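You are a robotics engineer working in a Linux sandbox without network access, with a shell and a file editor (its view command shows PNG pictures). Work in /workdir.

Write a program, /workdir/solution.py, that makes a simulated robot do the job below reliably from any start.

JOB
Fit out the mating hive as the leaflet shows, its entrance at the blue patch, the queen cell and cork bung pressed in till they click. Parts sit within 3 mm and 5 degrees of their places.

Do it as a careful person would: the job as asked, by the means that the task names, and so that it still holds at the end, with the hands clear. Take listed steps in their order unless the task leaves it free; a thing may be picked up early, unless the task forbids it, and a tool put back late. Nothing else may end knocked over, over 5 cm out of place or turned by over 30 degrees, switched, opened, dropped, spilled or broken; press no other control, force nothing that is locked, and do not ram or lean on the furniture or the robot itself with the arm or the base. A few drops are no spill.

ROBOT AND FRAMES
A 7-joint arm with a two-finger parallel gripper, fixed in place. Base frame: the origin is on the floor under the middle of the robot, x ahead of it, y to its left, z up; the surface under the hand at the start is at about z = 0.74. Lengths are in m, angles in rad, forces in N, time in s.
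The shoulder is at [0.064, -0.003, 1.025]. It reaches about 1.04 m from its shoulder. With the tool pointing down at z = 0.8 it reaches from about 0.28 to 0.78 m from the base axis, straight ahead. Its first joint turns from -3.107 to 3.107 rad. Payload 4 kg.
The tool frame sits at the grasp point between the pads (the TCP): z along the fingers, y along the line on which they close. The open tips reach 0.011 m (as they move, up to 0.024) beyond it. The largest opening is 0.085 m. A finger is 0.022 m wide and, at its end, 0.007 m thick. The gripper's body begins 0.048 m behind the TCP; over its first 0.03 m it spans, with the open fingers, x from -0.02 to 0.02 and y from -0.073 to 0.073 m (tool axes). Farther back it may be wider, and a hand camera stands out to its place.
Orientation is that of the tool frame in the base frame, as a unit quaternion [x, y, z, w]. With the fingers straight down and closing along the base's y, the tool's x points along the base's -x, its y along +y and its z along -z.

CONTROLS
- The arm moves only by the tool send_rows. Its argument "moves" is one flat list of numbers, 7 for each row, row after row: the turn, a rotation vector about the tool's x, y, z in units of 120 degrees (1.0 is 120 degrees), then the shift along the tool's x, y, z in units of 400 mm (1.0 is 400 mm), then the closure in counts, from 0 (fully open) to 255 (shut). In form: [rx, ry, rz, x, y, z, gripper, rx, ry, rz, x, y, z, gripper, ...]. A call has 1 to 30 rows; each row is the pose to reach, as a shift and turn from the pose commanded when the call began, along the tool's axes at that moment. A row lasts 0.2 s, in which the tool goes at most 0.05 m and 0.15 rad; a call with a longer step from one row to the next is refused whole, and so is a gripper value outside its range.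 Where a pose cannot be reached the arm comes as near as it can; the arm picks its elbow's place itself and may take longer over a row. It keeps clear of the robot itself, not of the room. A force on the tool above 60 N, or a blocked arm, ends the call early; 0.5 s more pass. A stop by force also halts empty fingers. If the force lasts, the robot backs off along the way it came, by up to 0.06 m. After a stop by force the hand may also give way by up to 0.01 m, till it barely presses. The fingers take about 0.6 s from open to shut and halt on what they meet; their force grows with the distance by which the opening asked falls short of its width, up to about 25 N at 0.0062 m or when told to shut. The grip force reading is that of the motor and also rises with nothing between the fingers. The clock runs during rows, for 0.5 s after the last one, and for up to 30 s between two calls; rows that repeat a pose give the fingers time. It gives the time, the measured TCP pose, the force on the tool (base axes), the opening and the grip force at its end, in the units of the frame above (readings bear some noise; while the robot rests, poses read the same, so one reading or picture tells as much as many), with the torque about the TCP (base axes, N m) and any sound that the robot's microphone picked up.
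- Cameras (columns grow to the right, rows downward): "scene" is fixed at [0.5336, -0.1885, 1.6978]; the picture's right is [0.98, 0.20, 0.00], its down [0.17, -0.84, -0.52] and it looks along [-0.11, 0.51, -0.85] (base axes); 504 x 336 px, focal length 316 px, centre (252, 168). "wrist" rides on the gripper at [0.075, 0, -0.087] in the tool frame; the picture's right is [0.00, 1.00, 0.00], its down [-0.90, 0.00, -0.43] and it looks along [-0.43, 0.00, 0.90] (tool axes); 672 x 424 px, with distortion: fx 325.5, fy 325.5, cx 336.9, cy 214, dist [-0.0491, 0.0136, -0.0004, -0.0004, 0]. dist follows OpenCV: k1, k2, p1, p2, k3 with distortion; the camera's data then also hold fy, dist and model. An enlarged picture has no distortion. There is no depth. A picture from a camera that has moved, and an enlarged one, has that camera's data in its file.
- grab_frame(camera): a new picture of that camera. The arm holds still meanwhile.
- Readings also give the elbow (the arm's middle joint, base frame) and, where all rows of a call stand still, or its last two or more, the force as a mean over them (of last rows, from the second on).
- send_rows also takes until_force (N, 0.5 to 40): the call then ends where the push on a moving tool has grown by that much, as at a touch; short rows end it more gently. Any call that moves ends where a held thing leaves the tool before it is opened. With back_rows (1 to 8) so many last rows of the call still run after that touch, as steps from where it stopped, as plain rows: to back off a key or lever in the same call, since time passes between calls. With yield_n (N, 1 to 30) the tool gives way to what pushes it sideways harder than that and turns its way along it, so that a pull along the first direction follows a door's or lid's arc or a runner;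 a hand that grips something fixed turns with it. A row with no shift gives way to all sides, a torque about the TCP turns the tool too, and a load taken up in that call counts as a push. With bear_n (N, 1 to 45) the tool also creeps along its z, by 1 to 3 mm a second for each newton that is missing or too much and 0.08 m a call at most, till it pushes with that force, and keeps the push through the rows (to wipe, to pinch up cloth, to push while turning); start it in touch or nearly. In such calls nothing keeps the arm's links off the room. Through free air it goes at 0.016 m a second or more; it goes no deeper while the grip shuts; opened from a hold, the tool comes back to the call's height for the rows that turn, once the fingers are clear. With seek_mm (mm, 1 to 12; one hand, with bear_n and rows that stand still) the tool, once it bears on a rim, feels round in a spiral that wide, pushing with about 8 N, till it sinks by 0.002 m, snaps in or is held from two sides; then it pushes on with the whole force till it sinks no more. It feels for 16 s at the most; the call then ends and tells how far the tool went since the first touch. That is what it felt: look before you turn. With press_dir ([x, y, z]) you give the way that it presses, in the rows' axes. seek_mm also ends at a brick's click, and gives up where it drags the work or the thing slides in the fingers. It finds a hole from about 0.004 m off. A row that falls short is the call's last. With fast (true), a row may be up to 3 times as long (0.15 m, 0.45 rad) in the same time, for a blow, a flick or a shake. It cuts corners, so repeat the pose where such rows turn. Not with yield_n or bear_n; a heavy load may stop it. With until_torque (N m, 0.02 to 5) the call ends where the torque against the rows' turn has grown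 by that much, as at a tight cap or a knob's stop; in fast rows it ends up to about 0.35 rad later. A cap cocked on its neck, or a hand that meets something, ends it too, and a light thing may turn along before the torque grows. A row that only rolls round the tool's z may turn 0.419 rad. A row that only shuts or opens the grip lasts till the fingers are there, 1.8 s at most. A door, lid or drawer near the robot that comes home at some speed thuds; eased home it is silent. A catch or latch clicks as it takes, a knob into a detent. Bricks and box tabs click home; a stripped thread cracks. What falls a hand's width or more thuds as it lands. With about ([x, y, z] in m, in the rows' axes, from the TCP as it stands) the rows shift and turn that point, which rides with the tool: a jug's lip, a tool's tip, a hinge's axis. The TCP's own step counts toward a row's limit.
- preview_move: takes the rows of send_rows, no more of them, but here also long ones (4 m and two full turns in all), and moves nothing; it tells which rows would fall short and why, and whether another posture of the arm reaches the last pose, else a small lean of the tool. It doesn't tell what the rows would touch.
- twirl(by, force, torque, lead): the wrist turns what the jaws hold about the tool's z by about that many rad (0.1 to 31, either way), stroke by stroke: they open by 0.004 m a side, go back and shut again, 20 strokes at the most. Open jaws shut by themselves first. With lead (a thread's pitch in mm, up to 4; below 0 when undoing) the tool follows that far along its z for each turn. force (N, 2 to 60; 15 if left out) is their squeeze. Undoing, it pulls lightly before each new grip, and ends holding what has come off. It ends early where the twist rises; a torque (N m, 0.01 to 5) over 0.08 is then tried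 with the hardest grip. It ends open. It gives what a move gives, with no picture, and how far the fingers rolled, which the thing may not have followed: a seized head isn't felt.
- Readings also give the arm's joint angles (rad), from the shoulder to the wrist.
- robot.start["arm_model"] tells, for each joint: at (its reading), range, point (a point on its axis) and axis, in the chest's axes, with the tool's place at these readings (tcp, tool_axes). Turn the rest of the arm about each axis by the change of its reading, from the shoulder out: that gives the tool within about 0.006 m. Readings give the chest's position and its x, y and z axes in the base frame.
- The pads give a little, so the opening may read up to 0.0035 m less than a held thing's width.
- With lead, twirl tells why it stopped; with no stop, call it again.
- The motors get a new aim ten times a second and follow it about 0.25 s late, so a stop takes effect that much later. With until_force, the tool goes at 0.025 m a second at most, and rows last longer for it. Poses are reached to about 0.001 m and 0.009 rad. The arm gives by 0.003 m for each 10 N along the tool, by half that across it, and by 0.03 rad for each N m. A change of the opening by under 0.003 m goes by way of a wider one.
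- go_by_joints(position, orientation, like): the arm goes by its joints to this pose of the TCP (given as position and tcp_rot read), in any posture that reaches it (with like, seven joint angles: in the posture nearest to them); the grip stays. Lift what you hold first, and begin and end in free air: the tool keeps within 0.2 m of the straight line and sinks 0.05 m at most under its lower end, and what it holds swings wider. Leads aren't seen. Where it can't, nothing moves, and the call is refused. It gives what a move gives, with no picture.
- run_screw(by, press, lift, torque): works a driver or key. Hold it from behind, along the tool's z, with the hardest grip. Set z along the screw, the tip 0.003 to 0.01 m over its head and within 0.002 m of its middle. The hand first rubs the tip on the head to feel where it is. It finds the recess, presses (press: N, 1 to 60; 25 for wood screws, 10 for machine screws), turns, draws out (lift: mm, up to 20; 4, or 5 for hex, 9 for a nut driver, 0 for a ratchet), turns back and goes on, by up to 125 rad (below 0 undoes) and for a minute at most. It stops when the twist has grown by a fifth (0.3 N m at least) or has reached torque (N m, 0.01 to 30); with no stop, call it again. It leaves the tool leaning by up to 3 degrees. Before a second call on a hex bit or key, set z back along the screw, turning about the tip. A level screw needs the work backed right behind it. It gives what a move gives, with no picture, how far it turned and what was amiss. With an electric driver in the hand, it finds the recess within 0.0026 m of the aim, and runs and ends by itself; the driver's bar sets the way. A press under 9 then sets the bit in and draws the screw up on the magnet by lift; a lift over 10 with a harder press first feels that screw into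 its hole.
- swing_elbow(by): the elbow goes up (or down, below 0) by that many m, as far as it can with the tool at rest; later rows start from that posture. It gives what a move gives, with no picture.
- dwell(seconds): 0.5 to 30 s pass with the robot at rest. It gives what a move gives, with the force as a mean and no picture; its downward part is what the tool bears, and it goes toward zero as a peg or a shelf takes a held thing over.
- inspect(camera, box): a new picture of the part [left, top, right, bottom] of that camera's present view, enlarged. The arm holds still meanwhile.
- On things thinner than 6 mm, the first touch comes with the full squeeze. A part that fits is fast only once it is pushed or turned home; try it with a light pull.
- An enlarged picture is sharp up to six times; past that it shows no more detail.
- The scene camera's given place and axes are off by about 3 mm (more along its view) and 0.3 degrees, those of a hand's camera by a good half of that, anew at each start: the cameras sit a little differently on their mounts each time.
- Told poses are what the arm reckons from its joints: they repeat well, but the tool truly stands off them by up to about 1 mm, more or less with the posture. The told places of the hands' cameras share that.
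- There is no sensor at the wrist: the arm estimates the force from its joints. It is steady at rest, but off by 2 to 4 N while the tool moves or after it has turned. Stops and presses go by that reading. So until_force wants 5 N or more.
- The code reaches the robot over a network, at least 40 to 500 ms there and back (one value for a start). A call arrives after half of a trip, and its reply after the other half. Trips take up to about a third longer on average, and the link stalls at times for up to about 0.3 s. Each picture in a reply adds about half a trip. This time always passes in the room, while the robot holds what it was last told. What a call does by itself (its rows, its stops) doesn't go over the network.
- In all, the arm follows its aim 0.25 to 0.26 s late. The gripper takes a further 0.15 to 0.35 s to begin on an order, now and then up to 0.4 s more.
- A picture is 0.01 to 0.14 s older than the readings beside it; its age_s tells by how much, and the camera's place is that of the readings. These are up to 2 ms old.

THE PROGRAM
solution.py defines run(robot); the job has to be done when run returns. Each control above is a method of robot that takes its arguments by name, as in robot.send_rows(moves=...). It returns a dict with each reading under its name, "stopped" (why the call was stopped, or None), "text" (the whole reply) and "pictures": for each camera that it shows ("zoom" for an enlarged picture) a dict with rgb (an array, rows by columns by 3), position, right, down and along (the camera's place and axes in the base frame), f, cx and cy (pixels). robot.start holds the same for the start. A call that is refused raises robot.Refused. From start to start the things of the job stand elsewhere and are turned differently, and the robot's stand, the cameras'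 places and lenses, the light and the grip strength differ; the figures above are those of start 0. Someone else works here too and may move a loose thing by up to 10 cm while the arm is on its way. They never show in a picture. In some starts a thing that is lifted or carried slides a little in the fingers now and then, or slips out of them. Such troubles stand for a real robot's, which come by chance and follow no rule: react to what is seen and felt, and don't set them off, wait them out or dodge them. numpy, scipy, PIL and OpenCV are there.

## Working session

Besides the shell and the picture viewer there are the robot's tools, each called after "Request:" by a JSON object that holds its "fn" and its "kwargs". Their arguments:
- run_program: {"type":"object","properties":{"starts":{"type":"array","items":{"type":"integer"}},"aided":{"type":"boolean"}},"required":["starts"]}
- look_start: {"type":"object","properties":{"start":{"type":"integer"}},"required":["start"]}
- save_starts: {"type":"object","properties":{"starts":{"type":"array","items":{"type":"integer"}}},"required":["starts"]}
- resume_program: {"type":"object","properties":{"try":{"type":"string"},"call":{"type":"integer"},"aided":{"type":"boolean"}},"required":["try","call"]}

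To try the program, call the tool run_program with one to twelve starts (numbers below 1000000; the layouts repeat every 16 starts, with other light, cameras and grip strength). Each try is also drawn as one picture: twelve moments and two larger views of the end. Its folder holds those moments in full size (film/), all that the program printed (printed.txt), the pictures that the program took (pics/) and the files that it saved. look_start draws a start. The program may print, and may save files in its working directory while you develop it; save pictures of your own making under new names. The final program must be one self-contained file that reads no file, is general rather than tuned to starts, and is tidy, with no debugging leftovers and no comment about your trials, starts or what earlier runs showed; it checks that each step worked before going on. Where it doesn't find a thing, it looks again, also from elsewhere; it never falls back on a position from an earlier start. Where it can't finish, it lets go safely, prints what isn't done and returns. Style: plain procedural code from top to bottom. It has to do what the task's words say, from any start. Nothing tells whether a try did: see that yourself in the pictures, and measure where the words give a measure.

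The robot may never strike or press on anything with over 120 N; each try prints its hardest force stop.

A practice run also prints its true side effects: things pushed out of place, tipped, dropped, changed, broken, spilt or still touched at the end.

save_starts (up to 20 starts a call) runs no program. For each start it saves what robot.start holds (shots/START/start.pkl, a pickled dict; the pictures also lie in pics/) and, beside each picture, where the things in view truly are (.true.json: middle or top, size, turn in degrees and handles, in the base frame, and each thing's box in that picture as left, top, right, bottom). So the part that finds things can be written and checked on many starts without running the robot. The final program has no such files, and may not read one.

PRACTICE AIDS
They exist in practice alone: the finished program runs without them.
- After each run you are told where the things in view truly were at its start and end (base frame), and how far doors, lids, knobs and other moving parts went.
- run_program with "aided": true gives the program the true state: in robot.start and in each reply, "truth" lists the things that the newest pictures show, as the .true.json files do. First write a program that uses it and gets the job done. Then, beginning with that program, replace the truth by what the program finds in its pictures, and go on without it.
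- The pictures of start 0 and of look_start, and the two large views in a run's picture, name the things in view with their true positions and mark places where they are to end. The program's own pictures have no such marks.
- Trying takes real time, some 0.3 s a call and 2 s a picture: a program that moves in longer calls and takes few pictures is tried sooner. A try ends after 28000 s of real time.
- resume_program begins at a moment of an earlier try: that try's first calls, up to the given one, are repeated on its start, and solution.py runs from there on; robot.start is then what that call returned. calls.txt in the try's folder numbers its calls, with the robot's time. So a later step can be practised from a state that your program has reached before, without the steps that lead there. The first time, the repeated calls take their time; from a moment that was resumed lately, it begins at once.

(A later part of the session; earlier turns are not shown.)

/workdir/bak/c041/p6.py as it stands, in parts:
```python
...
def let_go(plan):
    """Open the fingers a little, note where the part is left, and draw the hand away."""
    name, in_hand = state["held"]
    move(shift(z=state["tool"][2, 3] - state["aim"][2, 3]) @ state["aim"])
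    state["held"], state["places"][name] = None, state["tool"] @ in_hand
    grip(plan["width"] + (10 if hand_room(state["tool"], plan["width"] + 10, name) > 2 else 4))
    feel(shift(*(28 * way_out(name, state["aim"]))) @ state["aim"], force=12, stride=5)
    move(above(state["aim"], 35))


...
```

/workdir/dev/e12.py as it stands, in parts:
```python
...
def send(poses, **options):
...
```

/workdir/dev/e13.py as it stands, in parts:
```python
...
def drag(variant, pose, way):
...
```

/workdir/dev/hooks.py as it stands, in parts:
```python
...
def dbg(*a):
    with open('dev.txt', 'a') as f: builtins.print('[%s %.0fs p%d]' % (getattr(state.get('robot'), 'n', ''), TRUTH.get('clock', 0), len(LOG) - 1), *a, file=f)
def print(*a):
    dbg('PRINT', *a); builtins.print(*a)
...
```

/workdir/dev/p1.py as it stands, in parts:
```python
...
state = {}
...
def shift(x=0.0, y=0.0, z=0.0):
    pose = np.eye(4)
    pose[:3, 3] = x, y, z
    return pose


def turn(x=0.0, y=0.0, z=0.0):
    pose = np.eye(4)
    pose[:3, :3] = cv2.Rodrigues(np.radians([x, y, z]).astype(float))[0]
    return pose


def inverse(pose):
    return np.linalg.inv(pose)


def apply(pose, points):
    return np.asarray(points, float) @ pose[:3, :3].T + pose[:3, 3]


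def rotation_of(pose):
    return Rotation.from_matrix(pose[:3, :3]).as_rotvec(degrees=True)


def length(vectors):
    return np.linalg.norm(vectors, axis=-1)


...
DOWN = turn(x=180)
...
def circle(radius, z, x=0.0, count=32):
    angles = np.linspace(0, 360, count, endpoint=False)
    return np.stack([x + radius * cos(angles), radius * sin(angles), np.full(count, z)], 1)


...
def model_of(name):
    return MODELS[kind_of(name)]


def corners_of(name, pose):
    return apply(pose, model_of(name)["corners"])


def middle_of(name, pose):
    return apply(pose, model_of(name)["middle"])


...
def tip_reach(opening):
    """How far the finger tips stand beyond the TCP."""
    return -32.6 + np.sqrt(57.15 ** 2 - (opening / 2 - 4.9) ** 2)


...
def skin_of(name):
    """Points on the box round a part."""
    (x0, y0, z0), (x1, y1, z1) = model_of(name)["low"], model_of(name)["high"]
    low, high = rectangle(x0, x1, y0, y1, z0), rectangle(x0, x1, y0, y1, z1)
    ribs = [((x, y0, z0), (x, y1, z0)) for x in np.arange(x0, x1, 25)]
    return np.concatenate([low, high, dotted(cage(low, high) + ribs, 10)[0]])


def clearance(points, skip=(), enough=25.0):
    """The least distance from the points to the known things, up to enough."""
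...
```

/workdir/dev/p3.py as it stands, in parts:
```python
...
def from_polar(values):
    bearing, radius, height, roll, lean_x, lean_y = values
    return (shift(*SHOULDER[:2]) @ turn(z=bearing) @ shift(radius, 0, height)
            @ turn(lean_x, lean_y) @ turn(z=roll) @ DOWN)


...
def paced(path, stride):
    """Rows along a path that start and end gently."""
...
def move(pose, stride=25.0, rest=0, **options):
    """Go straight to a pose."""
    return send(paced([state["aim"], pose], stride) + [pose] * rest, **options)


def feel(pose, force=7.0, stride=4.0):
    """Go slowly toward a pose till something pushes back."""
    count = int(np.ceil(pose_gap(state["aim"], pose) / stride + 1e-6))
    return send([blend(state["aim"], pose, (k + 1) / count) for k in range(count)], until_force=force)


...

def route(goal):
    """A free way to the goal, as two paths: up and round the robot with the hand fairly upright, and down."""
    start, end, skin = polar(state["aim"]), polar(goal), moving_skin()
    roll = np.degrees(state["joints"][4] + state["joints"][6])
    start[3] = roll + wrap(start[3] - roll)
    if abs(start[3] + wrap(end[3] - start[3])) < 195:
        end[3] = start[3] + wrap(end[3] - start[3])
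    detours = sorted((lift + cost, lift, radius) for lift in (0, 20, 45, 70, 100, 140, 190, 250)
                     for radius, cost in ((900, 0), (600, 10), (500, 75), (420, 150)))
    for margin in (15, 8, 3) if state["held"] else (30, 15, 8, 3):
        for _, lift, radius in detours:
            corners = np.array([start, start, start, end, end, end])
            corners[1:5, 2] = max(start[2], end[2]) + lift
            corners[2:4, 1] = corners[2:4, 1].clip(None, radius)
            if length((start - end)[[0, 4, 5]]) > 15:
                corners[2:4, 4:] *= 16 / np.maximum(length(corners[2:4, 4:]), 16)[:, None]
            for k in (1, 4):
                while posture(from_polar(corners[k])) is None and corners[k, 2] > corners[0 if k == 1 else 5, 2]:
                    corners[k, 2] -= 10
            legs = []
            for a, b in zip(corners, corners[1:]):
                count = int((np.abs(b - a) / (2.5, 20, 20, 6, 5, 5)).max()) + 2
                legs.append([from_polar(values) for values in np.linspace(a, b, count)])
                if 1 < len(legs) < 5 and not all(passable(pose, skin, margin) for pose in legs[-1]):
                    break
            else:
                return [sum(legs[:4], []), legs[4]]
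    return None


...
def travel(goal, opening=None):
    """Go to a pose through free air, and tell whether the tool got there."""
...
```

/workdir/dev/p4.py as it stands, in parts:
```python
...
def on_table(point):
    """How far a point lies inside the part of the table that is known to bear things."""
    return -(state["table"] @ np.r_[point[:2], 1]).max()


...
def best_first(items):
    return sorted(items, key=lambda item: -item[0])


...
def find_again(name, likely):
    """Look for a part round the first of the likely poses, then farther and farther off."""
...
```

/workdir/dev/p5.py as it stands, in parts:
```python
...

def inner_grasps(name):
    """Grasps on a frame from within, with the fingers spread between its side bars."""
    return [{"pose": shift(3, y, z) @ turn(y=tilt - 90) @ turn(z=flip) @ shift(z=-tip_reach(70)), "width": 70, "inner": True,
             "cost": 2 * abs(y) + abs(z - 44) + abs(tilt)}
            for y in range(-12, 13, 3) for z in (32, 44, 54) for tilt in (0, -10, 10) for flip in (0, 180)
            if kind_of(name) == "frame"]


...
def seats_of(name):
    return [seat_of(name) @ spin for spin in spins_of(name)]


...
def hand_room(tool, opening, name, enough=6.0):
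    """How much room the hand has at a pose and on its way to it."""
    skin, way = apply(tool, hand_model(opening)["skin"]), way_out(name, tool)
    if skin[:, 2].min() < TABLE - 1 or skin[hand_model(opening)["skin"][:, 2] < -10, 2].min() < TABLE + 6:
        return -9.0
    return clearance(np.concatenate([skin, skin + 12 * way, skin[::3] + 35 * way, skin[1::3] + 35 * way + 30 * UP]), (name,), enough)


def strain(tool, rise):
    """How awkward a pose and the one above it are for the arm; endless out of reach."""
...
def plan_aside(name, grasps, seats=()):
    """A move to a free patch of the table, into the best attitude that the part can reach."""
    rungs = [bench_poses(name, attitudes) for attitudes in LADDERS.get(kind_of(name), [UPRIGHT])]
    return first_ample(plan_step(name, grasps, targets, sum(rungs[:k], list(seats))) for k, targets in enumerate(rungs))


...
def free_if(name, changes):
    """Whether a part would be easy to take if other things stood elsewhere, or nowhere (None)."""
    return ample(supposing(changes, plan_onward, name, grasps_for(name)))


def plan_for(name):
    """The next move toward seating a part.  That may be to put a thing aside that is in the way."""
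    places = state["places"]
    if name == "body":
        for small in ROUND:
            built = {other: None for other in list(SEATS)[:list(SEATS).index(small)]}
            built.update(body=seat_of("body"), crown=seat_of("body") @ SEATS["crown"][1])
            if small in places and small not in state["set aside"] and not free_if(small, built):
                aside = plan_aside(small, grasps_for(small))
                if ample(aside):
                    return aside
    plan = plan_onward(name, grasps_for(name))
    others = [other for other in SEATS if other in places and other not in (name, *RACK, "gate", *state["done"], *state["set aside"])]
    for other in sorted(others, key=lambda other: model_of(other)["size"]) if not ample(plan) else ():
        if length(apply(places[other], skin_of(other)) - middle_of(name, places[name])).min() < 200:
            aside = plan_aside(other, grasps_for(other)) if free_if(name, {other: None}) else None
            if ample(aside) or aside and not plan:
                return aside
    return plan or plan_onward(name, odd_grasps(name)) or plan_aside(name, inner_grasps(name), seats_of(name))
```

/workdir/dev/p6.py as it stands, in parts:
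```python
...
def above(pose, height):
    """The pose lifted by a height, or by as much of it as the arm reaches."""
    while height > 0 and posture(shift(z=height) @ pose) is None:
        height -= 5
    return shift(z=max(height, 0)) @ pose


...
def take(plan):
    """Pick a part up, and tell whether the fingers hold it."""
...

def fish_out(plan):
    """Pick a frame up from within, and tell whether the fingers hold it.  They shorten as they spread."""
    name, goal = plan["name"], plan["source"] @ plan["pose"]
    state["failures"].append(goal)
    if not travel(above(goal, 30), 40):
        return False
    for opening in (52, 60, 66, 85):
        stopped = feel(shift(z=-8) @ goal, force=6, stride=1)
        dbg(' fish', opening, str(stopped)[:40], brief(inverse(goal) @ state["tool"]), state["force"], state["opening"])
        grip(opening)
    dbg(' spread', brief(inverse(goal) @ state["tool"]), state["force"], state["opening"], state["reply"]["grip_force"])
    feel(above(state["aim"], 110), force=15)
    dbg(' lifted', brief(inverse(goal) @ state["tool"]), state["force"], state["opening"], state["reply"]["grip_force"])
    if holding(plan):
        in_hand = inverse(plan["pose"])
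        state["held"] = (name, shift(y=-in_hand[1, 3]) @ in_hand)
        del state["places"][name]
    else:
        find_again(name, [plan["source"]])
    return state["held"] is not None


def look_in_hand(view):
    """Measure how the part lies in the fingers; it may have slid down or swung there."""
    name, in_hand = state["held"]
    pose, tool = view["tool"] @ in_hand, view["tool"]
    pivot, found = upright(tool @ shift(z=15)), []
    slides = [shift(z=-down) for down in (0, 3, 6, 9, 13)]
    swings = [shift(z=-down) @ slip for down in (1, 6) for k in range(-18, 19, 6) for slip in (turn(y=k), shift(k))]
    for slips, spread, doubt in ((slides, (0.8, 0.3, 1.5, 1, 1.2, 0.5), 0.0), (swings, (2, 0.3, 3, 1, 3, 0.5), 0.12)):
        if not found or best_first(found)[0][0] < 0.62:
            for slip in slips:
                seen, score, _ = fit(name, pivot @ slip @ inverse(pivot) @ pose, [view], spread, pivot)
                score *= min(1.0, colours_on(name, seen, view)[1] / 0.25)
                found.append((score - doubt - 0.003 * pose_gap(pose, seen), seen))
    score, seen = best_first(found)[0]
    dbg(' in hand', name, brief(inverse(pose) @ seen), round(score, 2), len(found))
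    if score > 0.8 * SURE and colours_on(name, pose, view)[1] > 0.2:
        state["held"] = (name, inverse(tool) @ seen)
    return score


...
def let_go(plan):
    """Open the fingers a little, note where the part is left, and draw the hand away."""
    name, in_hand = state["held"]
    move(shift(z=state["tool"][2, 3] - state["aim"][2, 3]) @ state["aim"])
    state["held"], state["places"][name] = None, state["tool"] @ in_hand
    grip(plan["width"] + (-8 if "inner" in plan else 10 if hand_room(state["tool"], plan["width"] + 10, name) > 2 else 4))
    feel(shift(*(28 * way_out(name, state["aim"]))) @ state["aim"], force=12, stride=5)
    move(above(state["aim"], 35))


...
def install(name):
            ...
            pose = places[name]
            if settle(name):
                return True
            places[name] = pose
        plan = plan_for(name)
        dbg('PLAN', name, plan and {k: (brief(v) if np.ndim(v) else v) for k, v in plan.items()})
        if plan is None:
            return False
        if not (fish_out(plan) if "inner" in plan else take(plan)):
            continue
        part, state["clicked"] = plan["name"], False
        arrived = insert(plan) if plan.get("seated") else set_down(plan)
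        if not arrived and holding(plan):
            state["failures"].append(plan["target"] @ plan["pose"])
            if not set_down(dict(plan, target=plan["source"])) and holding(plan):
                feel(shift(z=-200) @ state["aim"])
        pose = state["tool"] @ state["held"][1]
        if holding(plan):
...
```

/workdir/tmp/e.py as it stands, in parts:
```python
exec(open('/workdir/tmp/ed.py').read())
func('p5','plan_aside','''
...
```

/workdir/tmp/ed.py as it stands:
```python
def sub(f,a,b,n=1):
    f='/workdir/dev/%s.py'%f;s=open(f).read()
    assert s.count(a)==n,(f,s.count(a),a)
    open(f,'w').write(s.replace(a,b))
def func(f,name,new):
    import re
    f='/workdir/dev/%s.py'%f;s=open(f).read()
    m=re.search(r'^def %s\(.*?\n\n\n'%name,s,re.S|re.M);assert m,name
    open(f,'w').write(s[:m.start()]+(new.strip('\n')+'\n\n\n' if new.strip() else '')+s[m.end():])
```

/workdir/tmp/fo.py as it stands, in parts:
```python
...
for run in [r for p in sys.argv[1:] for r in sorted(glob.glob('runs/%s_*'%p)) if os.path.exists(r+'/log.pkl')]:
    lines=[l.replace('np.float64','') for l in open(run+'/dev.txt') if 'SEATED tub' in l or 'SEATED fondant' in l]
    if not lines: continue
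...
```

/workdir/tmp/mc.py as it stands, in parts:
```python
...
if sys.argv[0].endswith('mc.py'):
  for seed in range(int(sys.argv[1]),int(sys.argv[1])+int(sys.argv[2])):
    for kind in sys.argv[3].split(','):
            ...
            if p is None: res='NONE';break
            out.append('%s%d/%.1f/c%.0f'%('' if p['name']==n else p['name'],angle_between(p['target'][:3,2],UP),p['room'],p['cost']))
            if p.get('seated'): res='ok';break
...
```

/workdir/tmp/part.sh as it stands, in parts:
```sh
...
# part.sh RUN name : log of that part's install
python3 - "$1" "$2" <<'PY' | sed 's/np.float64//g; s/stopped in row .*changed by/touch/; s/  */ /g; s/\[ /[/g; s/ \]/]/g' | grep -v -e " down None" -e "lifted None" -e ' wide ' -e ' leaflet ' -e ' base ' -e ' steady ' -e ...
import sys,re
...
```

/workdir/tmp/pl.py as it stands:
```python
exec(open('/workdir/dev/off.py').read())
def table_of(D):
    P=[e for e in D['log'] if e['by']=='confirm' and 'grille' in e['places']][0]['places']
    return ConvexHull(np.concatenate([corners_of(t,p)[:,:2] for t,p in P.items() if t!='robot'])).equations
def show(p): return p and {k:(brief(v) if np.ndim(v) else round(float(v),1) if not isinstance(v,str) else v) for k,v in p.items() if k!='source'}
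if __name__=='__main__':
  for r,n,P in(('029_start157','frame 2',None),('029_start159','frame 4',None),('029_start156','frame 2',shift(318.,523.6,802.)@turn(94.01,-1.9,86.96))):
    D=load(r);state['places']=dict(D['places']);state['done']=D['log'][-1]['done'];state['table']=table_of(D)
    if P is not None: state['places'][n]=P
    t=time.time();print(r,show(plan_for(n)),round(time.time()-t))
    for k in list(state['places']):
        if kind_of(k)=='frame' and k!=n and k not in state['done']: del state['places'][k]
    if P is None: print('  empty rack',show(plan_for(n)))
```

Request:
{"fn": "run_program", "kwargs": {"starts": [176,178,179,181,184,187], "aided": true}}

```text
start 176: the program ran to its end; ended at 2488 s after 1180 calls; force stops 0; side effects: none; picture: runs/043_start176/film.png
truly, at the start (base frame, m): hive body middle [0.164, 0.793, 0.79], turned 131.0 degrees; floor grille middle [0.201, 0.41, 0.748], turned -50.0 degrees; feeder tub middle [0.41, 0.248, 0.786], turned -43.0 degrees; comb frame middle [0.58, 0.346, 0.788], turned -45.0 degrees; fondant block middle [0.341, 0.273, 0.78], turned -47.0 degrees; comb frame middle [0.608, 0.318, 0.788], turned -45.0 degrees; comb frame middle [0.636, 0.29, 0.788], turned -45.0 degrees; comb frame middle [0.665, 0.262, 0.788], turned -45.0 degrees; entrance gate middle [0.269, 0.332, 0.771], turned -45.0 degrees; comb frame middle [0.693, 0.233, 0.788], turned -45.0 degrees; crown board middle [0.551, 0.117, 0.753], turned -43.0 degrees; hive roof middle [0.051, 0.634, 0.769], turned -45.0 degrees; queen excluder middle [0.726, 0.2, 0.796], turned -45.0 degrees; queen cell middle [0.258, 0.463, 0.762], turned 45.0 degrees; cork bung middle [0.334, 0.386, 0.75], turned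 36.0 degrees
truly, at the end (base frame, m): hive body middle [0.439, 0.482, 0.82], turned -45.0 degrees; floor grille middle [0.418, 0.51, 0.772], turned -45.0 degrees; feeder tub middle [0.508, 0.422, 0.816], turned -45.0 degrees; comb frame middle [0.403, 0.504, 0.786], turned -135.0 degrees; fondant block middle [0.506, 0.42, 0.814], turned -45.0 degrees; comb frame middle [0.608, 0.318, 0.788], turned -45.0 degrees; comb frame middle [0.636, 0.29, 0.788], turned -45.0 degrees; comb frame middle [0.665, 0.262, 0.788], turned -45.0 degrees; entrance gate middle [0.269, 0.332, 0.771], turned -45.0 degrees; comb frame middle [0.693, 0.233, 0.788], turned -45.0 degrees; crown board middle [0.551, 0.117, 0.753], turned -43.0 degrees; hive roof middle [0.051, 0.634, 0.769], turned -45.0 degrees; queen excluder middle [0.482, 0.444, 0.818], turned -45.0 degrees; queen cell middle [0.258, 0.463, 0.762], turned 45.0 degrees; cork bung middle [0.334, 0.386, 0.75], turned 36.0 degrees; leaflet middle [0.604, 0.614, 0.873], turned -38.0 degrees
Not fitted: frame 1, frame 2, frame 3, frame 4, frame 5, crown, cell, bung, roof

start 178: the program ran to its end; ended at 1130 s after 585 calls; force stops 0; side effects: none; picture: runs/043_start178/film.png
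truly, at the start (base frame, m): hive body middle [0.532, 0.32, 0.79], turned -87.0 degrees; floor grille middle [0.285, 0.168, 0.748], turned -100.0 degrees; feeder tub middle [0.303, -0.105, 0.786], turned 91.0 degrees; comb frame middle [0.505, -0.165, 0.788], turned -90.0 degrees; fondant block middle [0.333, -0.034, 0.78], turned -84.0 degrees; comb frame middle [0.505, -0.205, 0.788], turned -90.0 degrees; comb frame middle [0.505, -0.245, 0.788], turned -90.0 degrees; comb frame middle [0.505, -0.285, 0.788], turned -90.0 degrees; entrance gate middle [0.275, 0.045, 0.771], turned -90.0 degrees; comb frame middle [0.505, -0.325, 0.788], turned -90.0 degrees; crown board middle [0.346, -0.312, 0.753], turned -88.0 degrees; hive roof middle [0.338, 0.399, 0.769], turned -89.0 degrees; queen excluder middle [0.505, -0.372, 0.796], turned -90.0 degrees; queen cell middle [0.363, 0.07, 0.759], turned -57.0 degrees; cork bung middle [0.366, 0.039, 0.75], turned -8.0 degrees
truly, at the end (base frame, m): hive body middle [0.501, 0.031, 0.82], turned -90.0 degrees; floor grille middle [0.505, 0.066, 0.772], turned -90.0 degrees; feeder tub middle [0.508, -0.062, 0.816], turned 90.0 degrees; comb frame middle [0.505, 0.13, 0.828], turned -90.0 degrees; fondant block middle [0.507, -0.059, 0.814], turned -90.0 degrees; comb frame middle [0.506, 0.097, 0.828], turned 90.0 degrees; comb frame middle [0.505, -0.245, 0.788], turned -90.0 degrees; comb frame middle [0.505, -0.285, 0.788], turned -90.0 degrees; entrance gate middle [0.275, 0.045, 0.771], turned -90.0 degrees; comb frame middle [0.505, -0.325, 0.788], turned -90.0 degrees; crown board middle [0.346, -0.312, 0.753], turned -88.0 degrees; hive roof middle [0.338, 0.399, 0.769], turned -89.0 degrees; queen excluder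 middle [0.506, -0.026, 0.818], turned -90.0 degrees; queen cell middle [0.363, 0.07, 0.759], turned -57.0 degrees; cork bung middle [0.366, 0.039, 0.75], turned -8.0 degrees; leaflet middle [0.78, 0.011, 0.873], turned -106.0 degrees
Not fitted: frame 2, frame 3, frame 4, frame 5, crown, cell, bung, roof

start 179: the program ran to its end; ended at 1072 s after 645 calls; force stops 0; side effects: none; picture: runs/043_start179/film.png
truly, at the start (base frame, m): hive body middle [0.241, 0.764, 0.79], turned -46.0 degrees; floor grille middle [0.226, 0.416, 0.748], turned -49.0 degrees; feeder tub middle [0.446, 0.209, 0.786], turned -48.0 degrees; comb frame middle [0.58, 0.346, 0.788], turned -45.0 degrees; fondant block middle [0.369, 0.329, 0.78], turned -62.0 degrees; comb frame middle [0.608, 0.318, 0.788], turned -45.0 degrees; comb frame middle [0.636, 0.29, 0.788], turned -45.0 degrees; comb frame middle [0.665, 0.261, 0.788], turned -45.0 degrees; entrance gate middle [0.269, 0.332, 0.771], turned -45.0 degrees; comb frame middle [0.693, 0.233, 0.788], turned -45.0 degrees; crown board middle [0.615, 0.072, 0.753], turned -38.0 degrees; hive roof middle [0.07, 0.641, 0.769], turned -41.0 degrees; queen excluder middle [0.726, 0.2, 0.796], turned -45.0 degrees; queen cell middle [0.235, 0.579, 0.759], turned -128.0 degrees; cork bung middle [0.453, 0.65, 0.75], turned 95.0 degrees
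truly, at the end (base frame, m): hive body middle [0.438, 0.481, 0.82], turned -45.0 degrees; floor grille middle [0.417, 0.509, 0.772], turned -45.0 degrees; feeder tub middle [0.508, 0.422, 0.816], turned -45.0 degrees; comb frame middle [0.372, 0.555, 0.828], turned -45.0 degrees; fondant block middle [0.504, 0.42, 0.814], turned -45.0 degrees; comb frame middle [0.608, 0.318, 0.788], turned -45.0 degrees; comb frame middle [0.636, 0.29, 0.788], turned -45.0 degrees; comb frame middle [0.665, 0.261, 0.788], turned -45.0 degrees; entrance gate middle [0.269, 0.332, 0.771], turned -45.0 degrees; comb frame middle [0.693, 0.233, 0.788], turned -45.0 degrees; crown board middle [0.615, 0.072, 0.753], turned -38.0 degrees; hive roof middle [0.07, 0.641, 0.769], turned -41.0 degrees; queen excluder middle [0.482, 0.444, 0.818], turned -45.0 degrees; queen cell middle [0.235, 0.579, 0.759], turned -128.0 degrees; cork bung middle [0.302, 0.407, 0.75], turned 95.0 degrees; leaflet middle [0.681, 0.633, 0.873], turned -43.0 degrees
Not fitted: frame 1, frame 2, frame 3, frame 4, frame 5, crown, cell, bung, roof

start 181: the program ran to its end; ended at 2977 s after 1632 calls; force stops 0; side effects: none; picture: runs/043_start181/film.png
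truly, at the start (base frame, m): hive body middle [0.604, 0.423, 0.79], turned 9.0 degrees; floor grille middle [0.282, 0.144, 0.748], turned -95.0 degrees; feeder tub middle [0.335, -0.135, 0.786], turned -99.0 degrees; comb frame middle [0.505, -0.165, 0.788], turned -90.0 degrees; fondant block middle [0.339, -0.032, 0.78], turned -76.0 degrees; comb frame middle [0.505, -0.205, 0.788], turned -90.0 degrees; comb frame middle [0.505, -0.245, 0.788], turned -90.0 degrees; comb frame middle [0.505, -0.285, 0.788], turned -90.0 degrees; entrance gate middle [0.275, 0.045, 0.771], turned -90.0 degrees; comb frame middle [0.505, -0.325, 0.788], turned -90.0 degrees; crown board middle [0.332, -0.335, 0.753], turned -81.0 degrees; hive roof middle [0.321, 0.369, 0.769], turned 83.0 degrees; queen excluder middle [0.505, -0.372, 0.796], turned -90.0 degrees; queen cell middle [0.36, 0.145, 0.762], turned 0.0 degrees; cork bung middle [0.358, 0.047, 0.75], turned -69.0 degrees; leaflet middle [0.759, 0.052, 0.873], turned -98.0 degrees
truly, at the end (base frame, m): hive body middle [0.5, 0.03, 0.82], turned -90.0 degrees; feeder tub middle [0.507, -0.06, 0.816], turned -90.0 degrees; comb frame middle [0.52, 0.053, 0.786], turned 180.0 degrees; fondant block middle [0.505, -0.061, 0.814], turned -90.0 degrees; comb frame middle [0.505, -0.205, 0.788], turned -90.0 degrees; comb frame middle [0.505, -0.245, 0.788], turned -90.0 degrees; comb frame middle [0.505, -0.285, 0.788], turned -90.0 degrees; entrance gate middle [0.275, 0.045, 0.771], turned -90.0 degrees; comb frame middle [0.505, -0.325, 0.788], turned -90.0 degrees; crown board middle [0.332, -0.335, 0.753], turned -81.0 degrees; hive roof middle [0.321, 0.369, 0.769], turned 83.0 degrees; queen excluder middle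 [0.505, -0.027, 0.818], turned -90.0 degrees; queen cell middle [0.36, 0.145, 0.762], turned 0.0 degrees; cork bung middle [0.358, 0.047, 0.75], turned -69.0 degrees
Not fitted: frame 1, frame 2, frame 3, frame 4, frame 5, crown, cell, bung, roof

start 184: the program ran to its end; ended at 2815 s after 1260 calls; force stops 0; side effects: none; picture: runs/043_start184/film.png
truly, at the start (base frame, m): hive body middle [0.594, 0.338, 0.79], turned 87.0 degrees; floor grille middle [0.332, 0.094, 0.748], turned -88.0 degrees; feeder tub middle [0.379, -0.195, 0.786], turned -101.0 degrees; comb frame middle [0.555, -0.215, 0.788], turned -90.0 degrees; fondant block middle [0.393, -0.089, 0.78], turned -91.0 degrees; comb frame middle [0.555, -0.255, 0.788], turned -90.0 degrees; comb frame middle [0.555, -0.295, 0.788], turned -90.0 degrees; comb frame middle [0.555, -0.335, 0.788], turned -90.0 degrees; entrance gate middle [0.325, -0.005, 0.771], turned -90.0 degrees; comb frame middle [0.555, -0.375, 0.788], turned -90.0 degrees; crown board middle [0.382, -0.388, 0.753], turned -93.0 degrees; hive roof middle [0.376, 0.313, 0.769], turned -92.0 degrees; queen excluder middle [0.555, -0.422, 0.796], turned -90.0 degrees; queen cell middle [0.481, 0.191, 0.759], turned -173.0 degrees; cork bung middle [0.421, -0.015, 0.75], turned 41.0 degrees
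truly, at the end (base frame, m): hive body middle [0.549, -0.021, 0.82], turned -90.0 degrees; floor grille middle [0.556, 0.016, 0.772], turned -90.0 degrees; feeder tub middle [0.556, -0.112, 0.816], turned -90.0 degrees; comb frame middle [0.557, 0.084, 0.833], turned -86.0 degrees; fondant block middle [0.555, -0.109, 0.814], turned -90.0 degrees; comb frame middle [0.542, -0.009, 0.786], turned 2.0 degrees; comb frame middle [0.555, -0.295, 0.788], turned -90.0 degrees; comb frame middle [0.555, -0.335, 0.788], turned -90.0 degrees; comb frame middle [0.555, -0.375, 0.788], turned -90.0 degrees; crown board middle [0.382, -0.388, 0.753], turned -93.0 degrees; hive roof middle [0.376, 0.313, 0.769], turned -92.0 degrees; queen excluder middle [0.554, -0.077, 0.818], turned -90.0 degrees; queen cell middle [0.481, 0.191, 0.759], turned -173.0 degrees; cork bung middle [0.421, -0.015, 0.75], turned 41.0 degrees; leaflet middle [0.836, -0.021, 0.873], turned -85.0 degrees
Not fitted: frame 2, frame 3, frame 4, frame 5, crown, cell, bung, roof

start 187: the program ran to its end; ended at 2800 s after 1201 calls; force stops 0; side effects: none; picture: runs/043_start187/film.png
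truly, at the start (base frame, m): hive body middle [0.193, 0.729, 0.79], turned -49.0 degrees; floor grille middle [0.15, 0.386, 0.748], turned -41.0 degrees; feeder tub middle [0.638, 0.379, 0.786], turned -137.0 degrees; comb frame middle [0.545, 0.311, 0.788], turned -45.0 degrees; fondant block middle [0.346, 0.224, 0.78], turned -46.0 degrees; comb frame middle [0.573, 0.283, 0.788], turned -45.0 degrees; comb frame middle [0.601, 0.254, 0.788], turned -45.0 degrees; comb frame middle [0.629, 0.226, 0.788], turned -45.0 degrees; entrance gate middle [0.233, 0.297, 0.771], turned -45.0 degrees; comb frame middle [0.658, 0.198, 0.788], turned -45.0 degrees; crown board middle [0.523, 0.083, 0.753], turned -41.0 degrees; hive roof middle [0.039, 0.602, 0.769], turned -53.0 degrees; queen excluder middle [0.691, 0.164, 0.796], turned -45.0 degrees; queen cell middle [0.223, 0.428, 0.762], turned 45.0 degrees; cork bung middle [0.316, 0.313, 0.75], turned 133.0 degrees
truly, at the end (base frame, m): hive body middle [0.404, 0.445, 0.82], turned -45.0 degrees; floor grille middle [0.382, 0.475, 0.772], turned -45.0 degrees; feeder tub middle [0.471, 0.386, 0.816], turned -45.0 degrees; comb frame middle [0.333, 0.519, 0.833], turned -48.0 degrees; fondant block middle [0.472, 0.386, 0.814], turned -44.0 degrees; comb frame middle [0.376, 0.46, 0.786], turned -134.0 degrees; comb frame middle [0.601, 0.254, 0.788], turned -45.0 degrees; comb frame middle [0.629, 0.226, 0.788], turned -45.0 degrees; entrance gate middle [0.233, 0.297, 0.771], turned -45.0 degrees; comb frame middle [0.658, 0.198, 0.788], turned -45.0 degrees; crown board middle [0.523, 0.083, 0.753], turned -41.0 degrees; hive roof middle [0.039, 0.602, 0.769], turned -53.0 degrees; queen excluder middle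 [0.447, 0.408, 0.818], turned -45.0 degrees; queen cell middle [0.223, 0.428, 0.762], turned 45.0 degrees; cork bung middle [0.316, 0.313, 0.75], turned 133.0 degrees; leaflet middle [0.615, 0.641, 0.873], turned -53.0 degrees
Not fitted: frame 2, frame 3, frame 4, frame 5, crown, cell, bung, roof
```

```bash
cd /workdir; for s in 176 178 179 187; do echo == $s; sed -n '/PLANT/,$p' runs/043_start$s/dev.txt | grep -E 'PLAN|fish|spread| lifted|LOST|RESULT|set down|in hand|>>' | sed -E "s/'(source|target)': '[^']*', //g; s/np.float64//g; s/'//g; s/([0-9]\.[0-9])[0-9]+/\1/g; s/  +/ /g; s/stopped in row//" | grep -v 'until_force\|changed by' | cut -c1-170 | head -15; done
```

```text
== 176
[384 666s p55] PLANT 1 -46.5 True None
[389 674s p55] >> swing_elbow [out of reach, approached as far as the arm can: row 1]
[428 731s p67] PLAN frame 1 {pose: [18.7 -3. 41.2] [-115.7 -0. 137.8], width: 70, inner: True, cost: (26.3), name: frame 1, opening: 79, room: 4.5, height: 0}
[431 781s p67] fish 52  24: the force on the tool [ 0.6 0.3 -11.5] [0.0 0.1 0.1] [ 0. -0.6 1.7] 39.6
[433 785s p67] fish 60  8: the force on the tool [-0.1 0.4 -9.3] [-0.0 0.1 0.1] [ 0.5 -0.5 0. ] 51.5
[435 788s p67] fish 66  7: the force on the tool [-0.1 0.5 -7.7] [-0.0 0.1 0.1] [ 0.3 -0.3 1. ] 60.1
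[437 792s p67] fish 85  7: the force on the tool [-0.9 -0.1 -5.9] [-0.2 0.4 0.1] [-0.8 0.8 1.4] 65.9
[438 794s p67] spread [-0.8 0. -5.9] [0.0 0.0 0.0] [-1.1 1.2 0.6] 84.8 0.1
[439 800s p67] lifted [ 2.2 0.3 -115.9] [0.0 0.0 0.0] [ 0.5 -0.3 -0.1] 84.8 0.1
[484 862s p81] PLAN frame 1 {pose: [18.7 -3. 41.2] [ 0. -80. 0.], width: 70, inner: True, cost: (36.9), name: frame 1, opening: 79, room: (4.1), height: 0}
[488 907s p81] fish 52  24: the force on the tool [ -0.8 -0.3 -11.3] [-0.0 -0.1 0.4 ] [ 0.5 -0.1 1.6] 40.3
[490 911s p81] fish 60  9: the force on the tool [-1. -0.1 -9.3] [ 0.0 -0.5 0.4 ] [-0.6 1.3 -0.6] 52.5
[492 914s p81] fish 66  7: the force on the tool [-1.2 0.4 -8. ] [-0.1 -0.1 0.4 ] [-0.5 -1.2 2.3] 60.5
[494 918s p81] fish 85  7: the force on the tool [-1.4 -0.1 -6.3] [ 0.0 -0.5 0.4 ] [0.5 0.2 1. ] 66.6
[495 920s p81] spread [-1.5 -0.3 -6.3] [-0.3 -0.0 0.4 ] [ 0.8 0.2 -0.1] 85.1 0.0
== 178
[425 810s p62] PLANT 1 -23.2 False None
[474 887s p76] PLAN frame 2 {pose: [-18.7 -74.3 75. ] [-82.1 43.6 -43.6], width: 10, cost: (193.9), name: frame 2, opening: 24, room: 6.0, height: 0}
[486 930s p78] lifted None 10.1 [ 0.1 -0.3 -1.7]
[490 946s p78] >> swing_elbow [out of reach, approached as far as the arm can: row 1]
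[493 948s p79] in hand frame 2 [ 3.6 -4.8 0.1] [-0.0 -0.2 -4.1] 0.2 33
[495 955s p79] set down [ 0.3 0.1 -0.4] [0.1 0.1 0.1] [-0.4 1.3 -0.1]
[520 1022s p84] >> swing_elbow [out of reach, approached as far as the arm can: row 1]
[547 1056s p93] PLAN frame 2 {pose: [-0. 0. 97.4] [127.2 127.2 0. ], width: 18, cost: (12.7), name: frame 2, opening: 32, room: 6.0, height: 0, seated: True}
[560 1092s p95] lifted None 18.0 [ 0.6 -0.2 -3.2]
[564 1099s p96] in hand frame 2 [-0.1 -0.3 0.4] [ 0.3 0.0 -0.0] 0.7 5
[573 1112s p97] in hand frame 2 [-0. 0.1 0.1] [-0.2 -0.0 -0.0] 0.9 5
[584 1127s p99] RESULT frame 2 True
== 179
[547 917s p101] >> swing_elbow [out of reach, approached as far as the arm can: row 1]
[609 1007s p120] PLAN frame 1 {pose: [ -0. -53.2 98.8] [-104.0 -104.0 -37.8], width: 18, cost: (88.2), name: frame 1, opening: 27, room: (3.4), height: 5, seated: True}
[612 1028s p120] >> swing_elbow [out of reach, approached as far as the arm can: row 1]
[623 1041s p122] lifted None 17.9 [-1. -0.7 -2.4]
[627 1051s p123] in hand frame 1 [-0.4 0.4 0.3] [0.1 0.0 0.3] 0.8 5
[644 1070s p125] RESULT frame 1 True
== 187
[455 863s p64] PLANT 1 -20.4 True None
[460 872s p64] >> swing_elbow [out of reach, approached as far as the arm can: row 1]
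[505 943s p78] PLAN frame 2 {pose: [ 18.7 -12. 41.2] [-115.7 -0. 137.8], width: 70, inner: True, cost: (86.8), name: frame 2, opening: 73, room: 1.5, height: 0}
[508 999s p78] fish 52  23: the force on the tool [ 1.1 1.2 -11.6] [-0.0 0.1 -0.0] [-1.4 -0.6 2.3] 40.3
[510 1003s p78] fish 60  7: the force on the tool [ 0.6 0.8 -9.7] [ 0.1 0.5 -0.0] [-1.3 -0.3 1.3] 52.4
[512 1007s p78] fish 66  6: the force on the tool [ 0.6 0.6 -8.1] [-0.0 0.3 -0.0] [-1.7 -0.2 1.9] 60.4
[514 1011s p78] fish 85  9: the force on the tool [ 1.6 0.6 -6.4] [ 0.1 0.4 -0.0] [ 0.4 -0.2 1.4] 66.5
[515 1013s p78] spread [-0.5 0.4 -4.6] [-0.1 0. 0.1] [-1.8 -2.2 -0.8] 83.6 0.0
[516 1019s p78] lifted [ 3.5 2. -116.1] [-0.1 0. 0.1] [ 2.6 1.9 -1.8] 85.1 0.1
[561 1093s p92] PLAN frame 2 {pose: [ 18.7 -12. 41.2] [ 0. -80. 0.], width: 70, inner: True, cost: (97.3), name: frame 2, opening: 73, room: 1.5, height: 0}
[564 1138s p92] fish 52  24: the force on the tool [ -1.3 -0.4 -11.3] [ 0.3 -0.4 0.1] [ 0.2 -0.8 0. ] 40.7
[566 1142s p92] fish 60  8: the force on the tool [-1. -0.4 -9.7] [-0.1 -0.0 0.1] [-0.3 0. -0.2] 52.8
[568 1146s p92] fish 66  6: the force on the tool [-0.6 -0.5 -8. ] [-0.1 -0.0 0.1] [-1.2 0.2 0.9] 60.8
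[570 1150s p92] fish 85  6: the force on the tool [-1.9 -0.6 -6.5] [-0.1 -0.3 0.1] [0.5 0.4 1. ] 66.9
[571 1151s p92] spread [-0.7 -0.6 -6.2] [0.3 0.0 0.1] [0. 0.2 2.3] 85.1 0.2
```

```bash
cd /workdir && python3 - <<'E'
import glob,ast,numpy as np
np.set_printoptions(precision=1,suppress=True)
R={0:[],1:[],2:[]}
for f in sorted(glob.glob('runs/043_*/dev.txt')):
    for l in open(f):
        if 'DRAG' in l:
            v,way,got,yaw,tr=ast.literal_eval(l.split('DRAG ')[1]);R[v].append((f[14:17],np.array(way),np.array(got),yaw,np.array(tr)))
for v,rs in R.items():
    e=np.array([r[2]-r[1] for r in rs]);print('variant',v,len(rs),'mean',e.mean(0),'sd',e.std(0),'median',np.median(np.linalg.norm(e,axis=1)).round(2))
    for r in rs[::2]: print(' ',r[0],'way',r[1],'got',r[2],'yaw',r[3],*(['tool',r[4][1]-r[4][0],'F',r[4][2],'up',(r[4][3]-r[4][0])[:2]] if len(r[4]) else []))
E
```

```text
variant 0 18 mean [-0.  1.] sd [0.7 0.7] median 1.38
  176 way [1.9 0.6] got [0.8 1.6] yaw 0.8 tool [ 0.5  1.3 -0.3] F [-4.5 -4.1 20. ] up [0.8 1.5]
  176 way [-0.1 -0.9] got [-0.4  1.2] yaw -0.0 tool [-0.1  0.9 -0.1] F [-2.7 -2.9 19.8] up [-0.2  1. ]
  178 way [ 0.5 -0.6] got [0.4 0.4] yaw -0.0 tool [ 0.   0.2 -0.1] F [-4.2  1.7 19.7] up [0.  0.3]
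  179 way [1.1 0.3] got [0.4 1.6] yaw 0.0 tool [ 0.1  0.9 -0.1] F [-4.3 -4.  20.6] up [0.1 1. ]
  179 way [-0.5  0.1] got [-0.   0.8] yaw 0.0 tool [ 0.   0.3 -0.1] F [-3.4 -3.9 19.8] up [-0.1  0.4]
  181 way [0.6 0.5] got [0.  0.4] yaw -0.0 tool [ 0.2  0.2 -0.1] F [-5.6 -0.5 20. ] up [0.2 0.3]
  184 way [0.3 0.5] got [0.4 0.4] yaw 0.0 tool [ 0.1  0.3 -0.1] F [-6.8  2.4 20.3] up [0.1 0.4]
  184 way [ 0.4 -2.7] got [ 0.4 -1.6] yaw 0.0 tool [ 0.3  0.  -0.1] F [-1.9  1.3 19.6] up [ 0.4 -1.2]
  187 way [-0.2 -2.7] got [-0.  -0.4] yaw 0.0 tool [ 0.1  0.9 -0.1] F [-1.   0.  19.6] up [-0.2 -0.1]
variant 1 18 mean [0.3 1.3] sd [0.5 1. ] median 1.72
  176 way [ 0.6 -0.3] got [0.4 1.6] yaw -0.8 tool [ 1.1  4.3 -0.1] F [ 0.6 -1.4 20.6] up [1.1 4.3]
  176 way [-1.2 -3. ] got [-0.4 -3.2] yaw -0.0 tool [ 0.   0.2 -0.1] F [ 0.8 -2.5 21. ] up [0.  0.2]
  178 way [ 0.5 -2. ] got [0. 0.] yaw -0.0 tool [ 0.2  0.1 -0.1] F [-3.   1.2 20.7] up [ 0.1 -0.4]
  179 way [-0.3 -2.3] got [-0.  -2.4] yaw 0.0 tool [ 0.2  0.9 -0.1] F [-1.4 -2.9 19.5] up [0.2 0.9]
  179 way [1.  0.9] got [1.2 0.8] yaw 0.0 tool [0.8 4.6 0. ] F [-1.  -1.8 19.6] up [0.8 4.6]
  181 way [-0.7  0.1] got [-0.4  1.6] yaw -0.0 tool [1.3 4.8 0. ] F [ 2.7 -3.6 19.2] up [0.  1.3]
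  184 way [-0.6 -0.5] got [0. 0.] yaw 0.0 tool [1.7 4.  0. ] F [-0.4 -3.3 19.6] up [0.8 2. ]
  184 way [-0.8  0.8] got [0. 2.] yaw 0.0 tool [ 0.4  4.2 -0.1] F [ 1.4  3.1 21. ] up [0.1 3.3]
  187 way [-0.7 -0.4] got [-0.  2.] yaw 0.0 tool [ 0.4  2.8 -0.2] F [ 0.4 -2.3 20.1] up [0.4 2.4]
variant 2 18 mean [-0.2  1. ] sd [1.  0.6] median 1.32
  176 way [ 0.  -3.8] got [ 0.8 -2.8] yaw -0.0 tool [ 0.2 -3.3  0. ] F [-1.9 -0.9  6.1] up [ 0.  -3.8]
  176 way [-0.2  0.1] got [0.4 0.8] yaw -0.0 tool [ 0.   0.6 -0.1] F [0.8 0.1 3.7] up [0.2 0.3]
  178 way [ 1.4 -0.1] got [0.4 0. ] yaw -0.0 tool [ 1.3  0.1 -0.2] F [-0.4  0.8  4. ] up [ 1.3 -0.6]
  179 way [-0.8  0.2] got [-0.4  0.4] yaw 0.0 tool [-0.4  0.2 -0.3] F [-0.8 -1.2  3.6] up [-1.2 -0.2]
  179 way [-1.1 -1.9] got [-2.  -1.6] yaw 0.0 tool [-0.9 -1.8 -0.1] F [-0.1 -0.5  4.4] up [-0.8 -2.1]
  181 way [ 1.4 -2.9] got [ 2.4 -1.2] yaw -0.0 tool [ 1.4 -2.   0.2] F [-1.6 -1.   6. ] up [ 1.8 -2.7]
  184 way [-1.   1.5] got [-3.6  2. ] yaw 0.0 tool [-1.2  1.8  0.2] F [1.  0.5 4.8] up [-0.9  1.3]
  184 way [ 0.4 -3. ] got [-1.2 -2. ] yaw 0.0 tool [-0.1 -2.4 -0.3] F [-0.7 -0.7  4. ] up [-0.4 -2.7]
  187 way [-0.7 -4. ] got [-0.4 -2.8] yaw 0.0 tool [-0.9 -3.5  0.1] F [-1.6 -0.1  3.7] up [-0.6 -4. ]
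```

```bash
cd /workdir && export OMP_NUM_THREADS=1 OPENBLAS_NUM_THREADS=1 && python3 - <<'E'
exec(open('/workdir/tmp/ed.py').read())
func('p5','inner_grasps','')
func('p6','fish_out','')
sub('p6','''(-8 if "inner" in plan else 10 if hand_room''','''(10 if hand_room''')
sub('p6','''        if not (fish_out(plan) if "inner" in plan else take(plan)):
            continue''','''        if "path" in plan:
            drag(plan)
            continue
        if not take(plan):
            continue''')
sub('p5',''' or plan_aside(name, inner_grasps(name), seats_of(name))''',''' or plan_drag(name)''')
sub('p5','''def plan_for(name):''','''def plan_drag(name):
    """A way to draw a part over the table under the finger tips, to where they can get round it; or None."""
    pose, opening, slides = state["places"][name], 50 if model_of(name)["size"] > 100 else 0, []
    skin, top = apply(pose, skin_of(name)), shift(*middle_of(name, pose)[:2], corners_of(name, pose)[:, 2].max())
    tightest = clearance(skin, (name,), 3.0) - 1
    for way in np.concatenate([circle(radius, 0, count=12) for radius in (15, 50, 100, 160)]):
        for yaw in (0, -45, 45, -90, 90):
            steps = [top @ shift(*(share * way)) @ turn(z=share * yaw) @ inverse(top) for share in np.linspace(0, 1, 13)]
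            if on_table(top[:3, 3] + way) > 0 and all(clearance(apply(step, skin), (name,), 3.0) > tightest for step in steps):
                slides.append((clearance(apply(steps[-1], skin), (name,), 60.0) - 0.1 * length(way), steps))
    for _, steps in best_first(slides)[:30]:
        paths = [[step @ top @ turn(z=roll) @ shift(z=tip_reach(opening)) @ DOWN for step in steps] for roll in range(0, 360, 20)]
        for effort, k in sorted((strain(path[0], 25) + strain(path[-1], 25), k) for k, path in enumerate(paths)):
            if effort < np.inf and all(hand_room(tool, opening, name) > 1 for tool in paths[k][::2]):
                if free_if(name, {name: steps[-1] @ pose}):
                    return {"name": name, "opening": opening, "path": paths[k], "target": steps[-1] @ pose}
                break
    return None


def plan_for(name):''')
sub('p6','''def look_in_hand(view):''','''def drag(plan):
    """Draw a part over the table under the finger tips, and see where it got to."""
    path = plan["path"]
    if travel(above(path[0], 25), plan["opening"]) and feel(shift(z=-20) @ path[0], force=6, stride=2):
        depth = path[0][2, 3] - state["aim"][2, 3] + 3
        stopped = send(paced([state["aim"], *(shift(z=-depth) @ tool for tool in path)], 5.0), until_force=20)
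        dbg(' dragged', depth, stopped, state["force"])
    move(above(state["aim"], 60))
    find_again(plan["name"], [plan["target"]])


def look_in_hand(view):''')
sub('p3','''                count = int((np.abs(b - a) / (2.5, 20, 20, 6, 5, 5)).max()) + 2
                legs.append([from_polar(values) for values in np.linspace(a, b, count)])
''','''                legs.append(leg_between(a, b))
''')
sub('p3','''def route(goal):''','''def leg_between(start, end):
    """The way between two polar poses: straight, or round the robot if it is long or passes close to it."""
    count = int((np.abs(end - start) / (2.5, 20, 20, 6, 5, 5)).max()) + 2
    poses = np.array([from_polar(values) for values in np.linspace(start, end, count)])
    if abs(end[0] - start[0]) < 45 and min(start[1], end[1]) > 350:
        poses[:, :3, 3] = np.linspace(poses[0, :3, 3], poses[-1, :3, 3], count)
    return list(poses)


def route(goal):''')
s=open('/workdir/tmp/mc.py').read()
s=s.replace("            out.append(","            if 'path' in p: out.append('DRAG %.0f/%.0f'%(length((p['path'][0]-p['path'][-1])[:3,3]),length(rotation_of(inverse(P[n])@p['target']))));P[n]=p['target'];continue\n            out.append(")
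s=s.replace("for seed in range(int(sys.argv[1]),int(sys.argv[1])+int(sys.argv[2])):","for seed in map(int,sys.argv[1].split(',')) if ',' in sys.argv[1] else range(int(sys.argv[1]),int(sys.argv[1])+int(sys.argv[2])):")
open('/workdir/tmp/mc.py','w').write(s)
E
(timeout 560 python3 tmp/mc.py 4,6,8,13 0 tub > tmp/mc1.txt 2>&1 & timeout 560 python3 tmp/mc.py 0 14 cell > tmp/mc2.txt 2>&1; wait); cat tmp/mc1.txt tmp/mc2.txt | cut -c1-200
```

```text
NONE 4 tub lay 11 [268. 126.] tilt 90 [] 14s
NONE 6 tub lay 7 [ 133. -203.] tilt 90 [] 33s
NONE 8 tub lay 11 [271. 119.] tilt 90 [] 10s
ok 13 tub lay 14 [ 138. -211.] tilt 90 ['DRAG 15/90', '0/6.0/c187'] 20s
ok 0 cell lay 13 [ -71. -188.] tilt 76 ['0/4.4/c86'] 3s
NONE 1 cell lay 7 [-164.    4.] tilt 76 [] 28s
ok 2 cell lay 13 [ -31. -194.] tilt 76 ['90/2.0/c79', '0/6.0/c56'] 25s
ok 3 cell lay 12 [-151. -186.] tilt 76 ['90/4.5/c31', '0/6.0/c56'] 21s
ok 4 cell lay 11 [-178.  -50.] tilt 76 ['90/6.0/c49', '0/6.0/c56'] 30s
ok 5 cell lay 10 [-200. -123.] tilt 76 ['0/5.3/c80'] 5s
ok 6 cell lay 7 [-192. -171.] tilt 76 ['0/4.3/c79'] 3s
NONE 7 cell lay 15 [-159.  -48.] tilt 76 [] 42s
ok 8 cell lay 11 [-169. -164.] tilt 76 ['0/4.5/c47'] 2s
ok 9 cell lay 6 [-169. -136.] tilt 76 ['0/3.5/c82'] 5s
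ok 10 cell lay 12 [-159. -189.] tilt 76 ['0/3.7/c54'] 2s
ok 11 cell lay 2 [  25. -162.] tilt 76 ['0/6.0/c78'] 2s
ok 12 cell lay 9 [-211.  -97.] tilt 76 ['0/6.0/c48'] 2s
ok 13 cell lay 14 [-156. -151.] tilt 76 ['90/5.2/c69', '0/6.0/c57'] 20s
```

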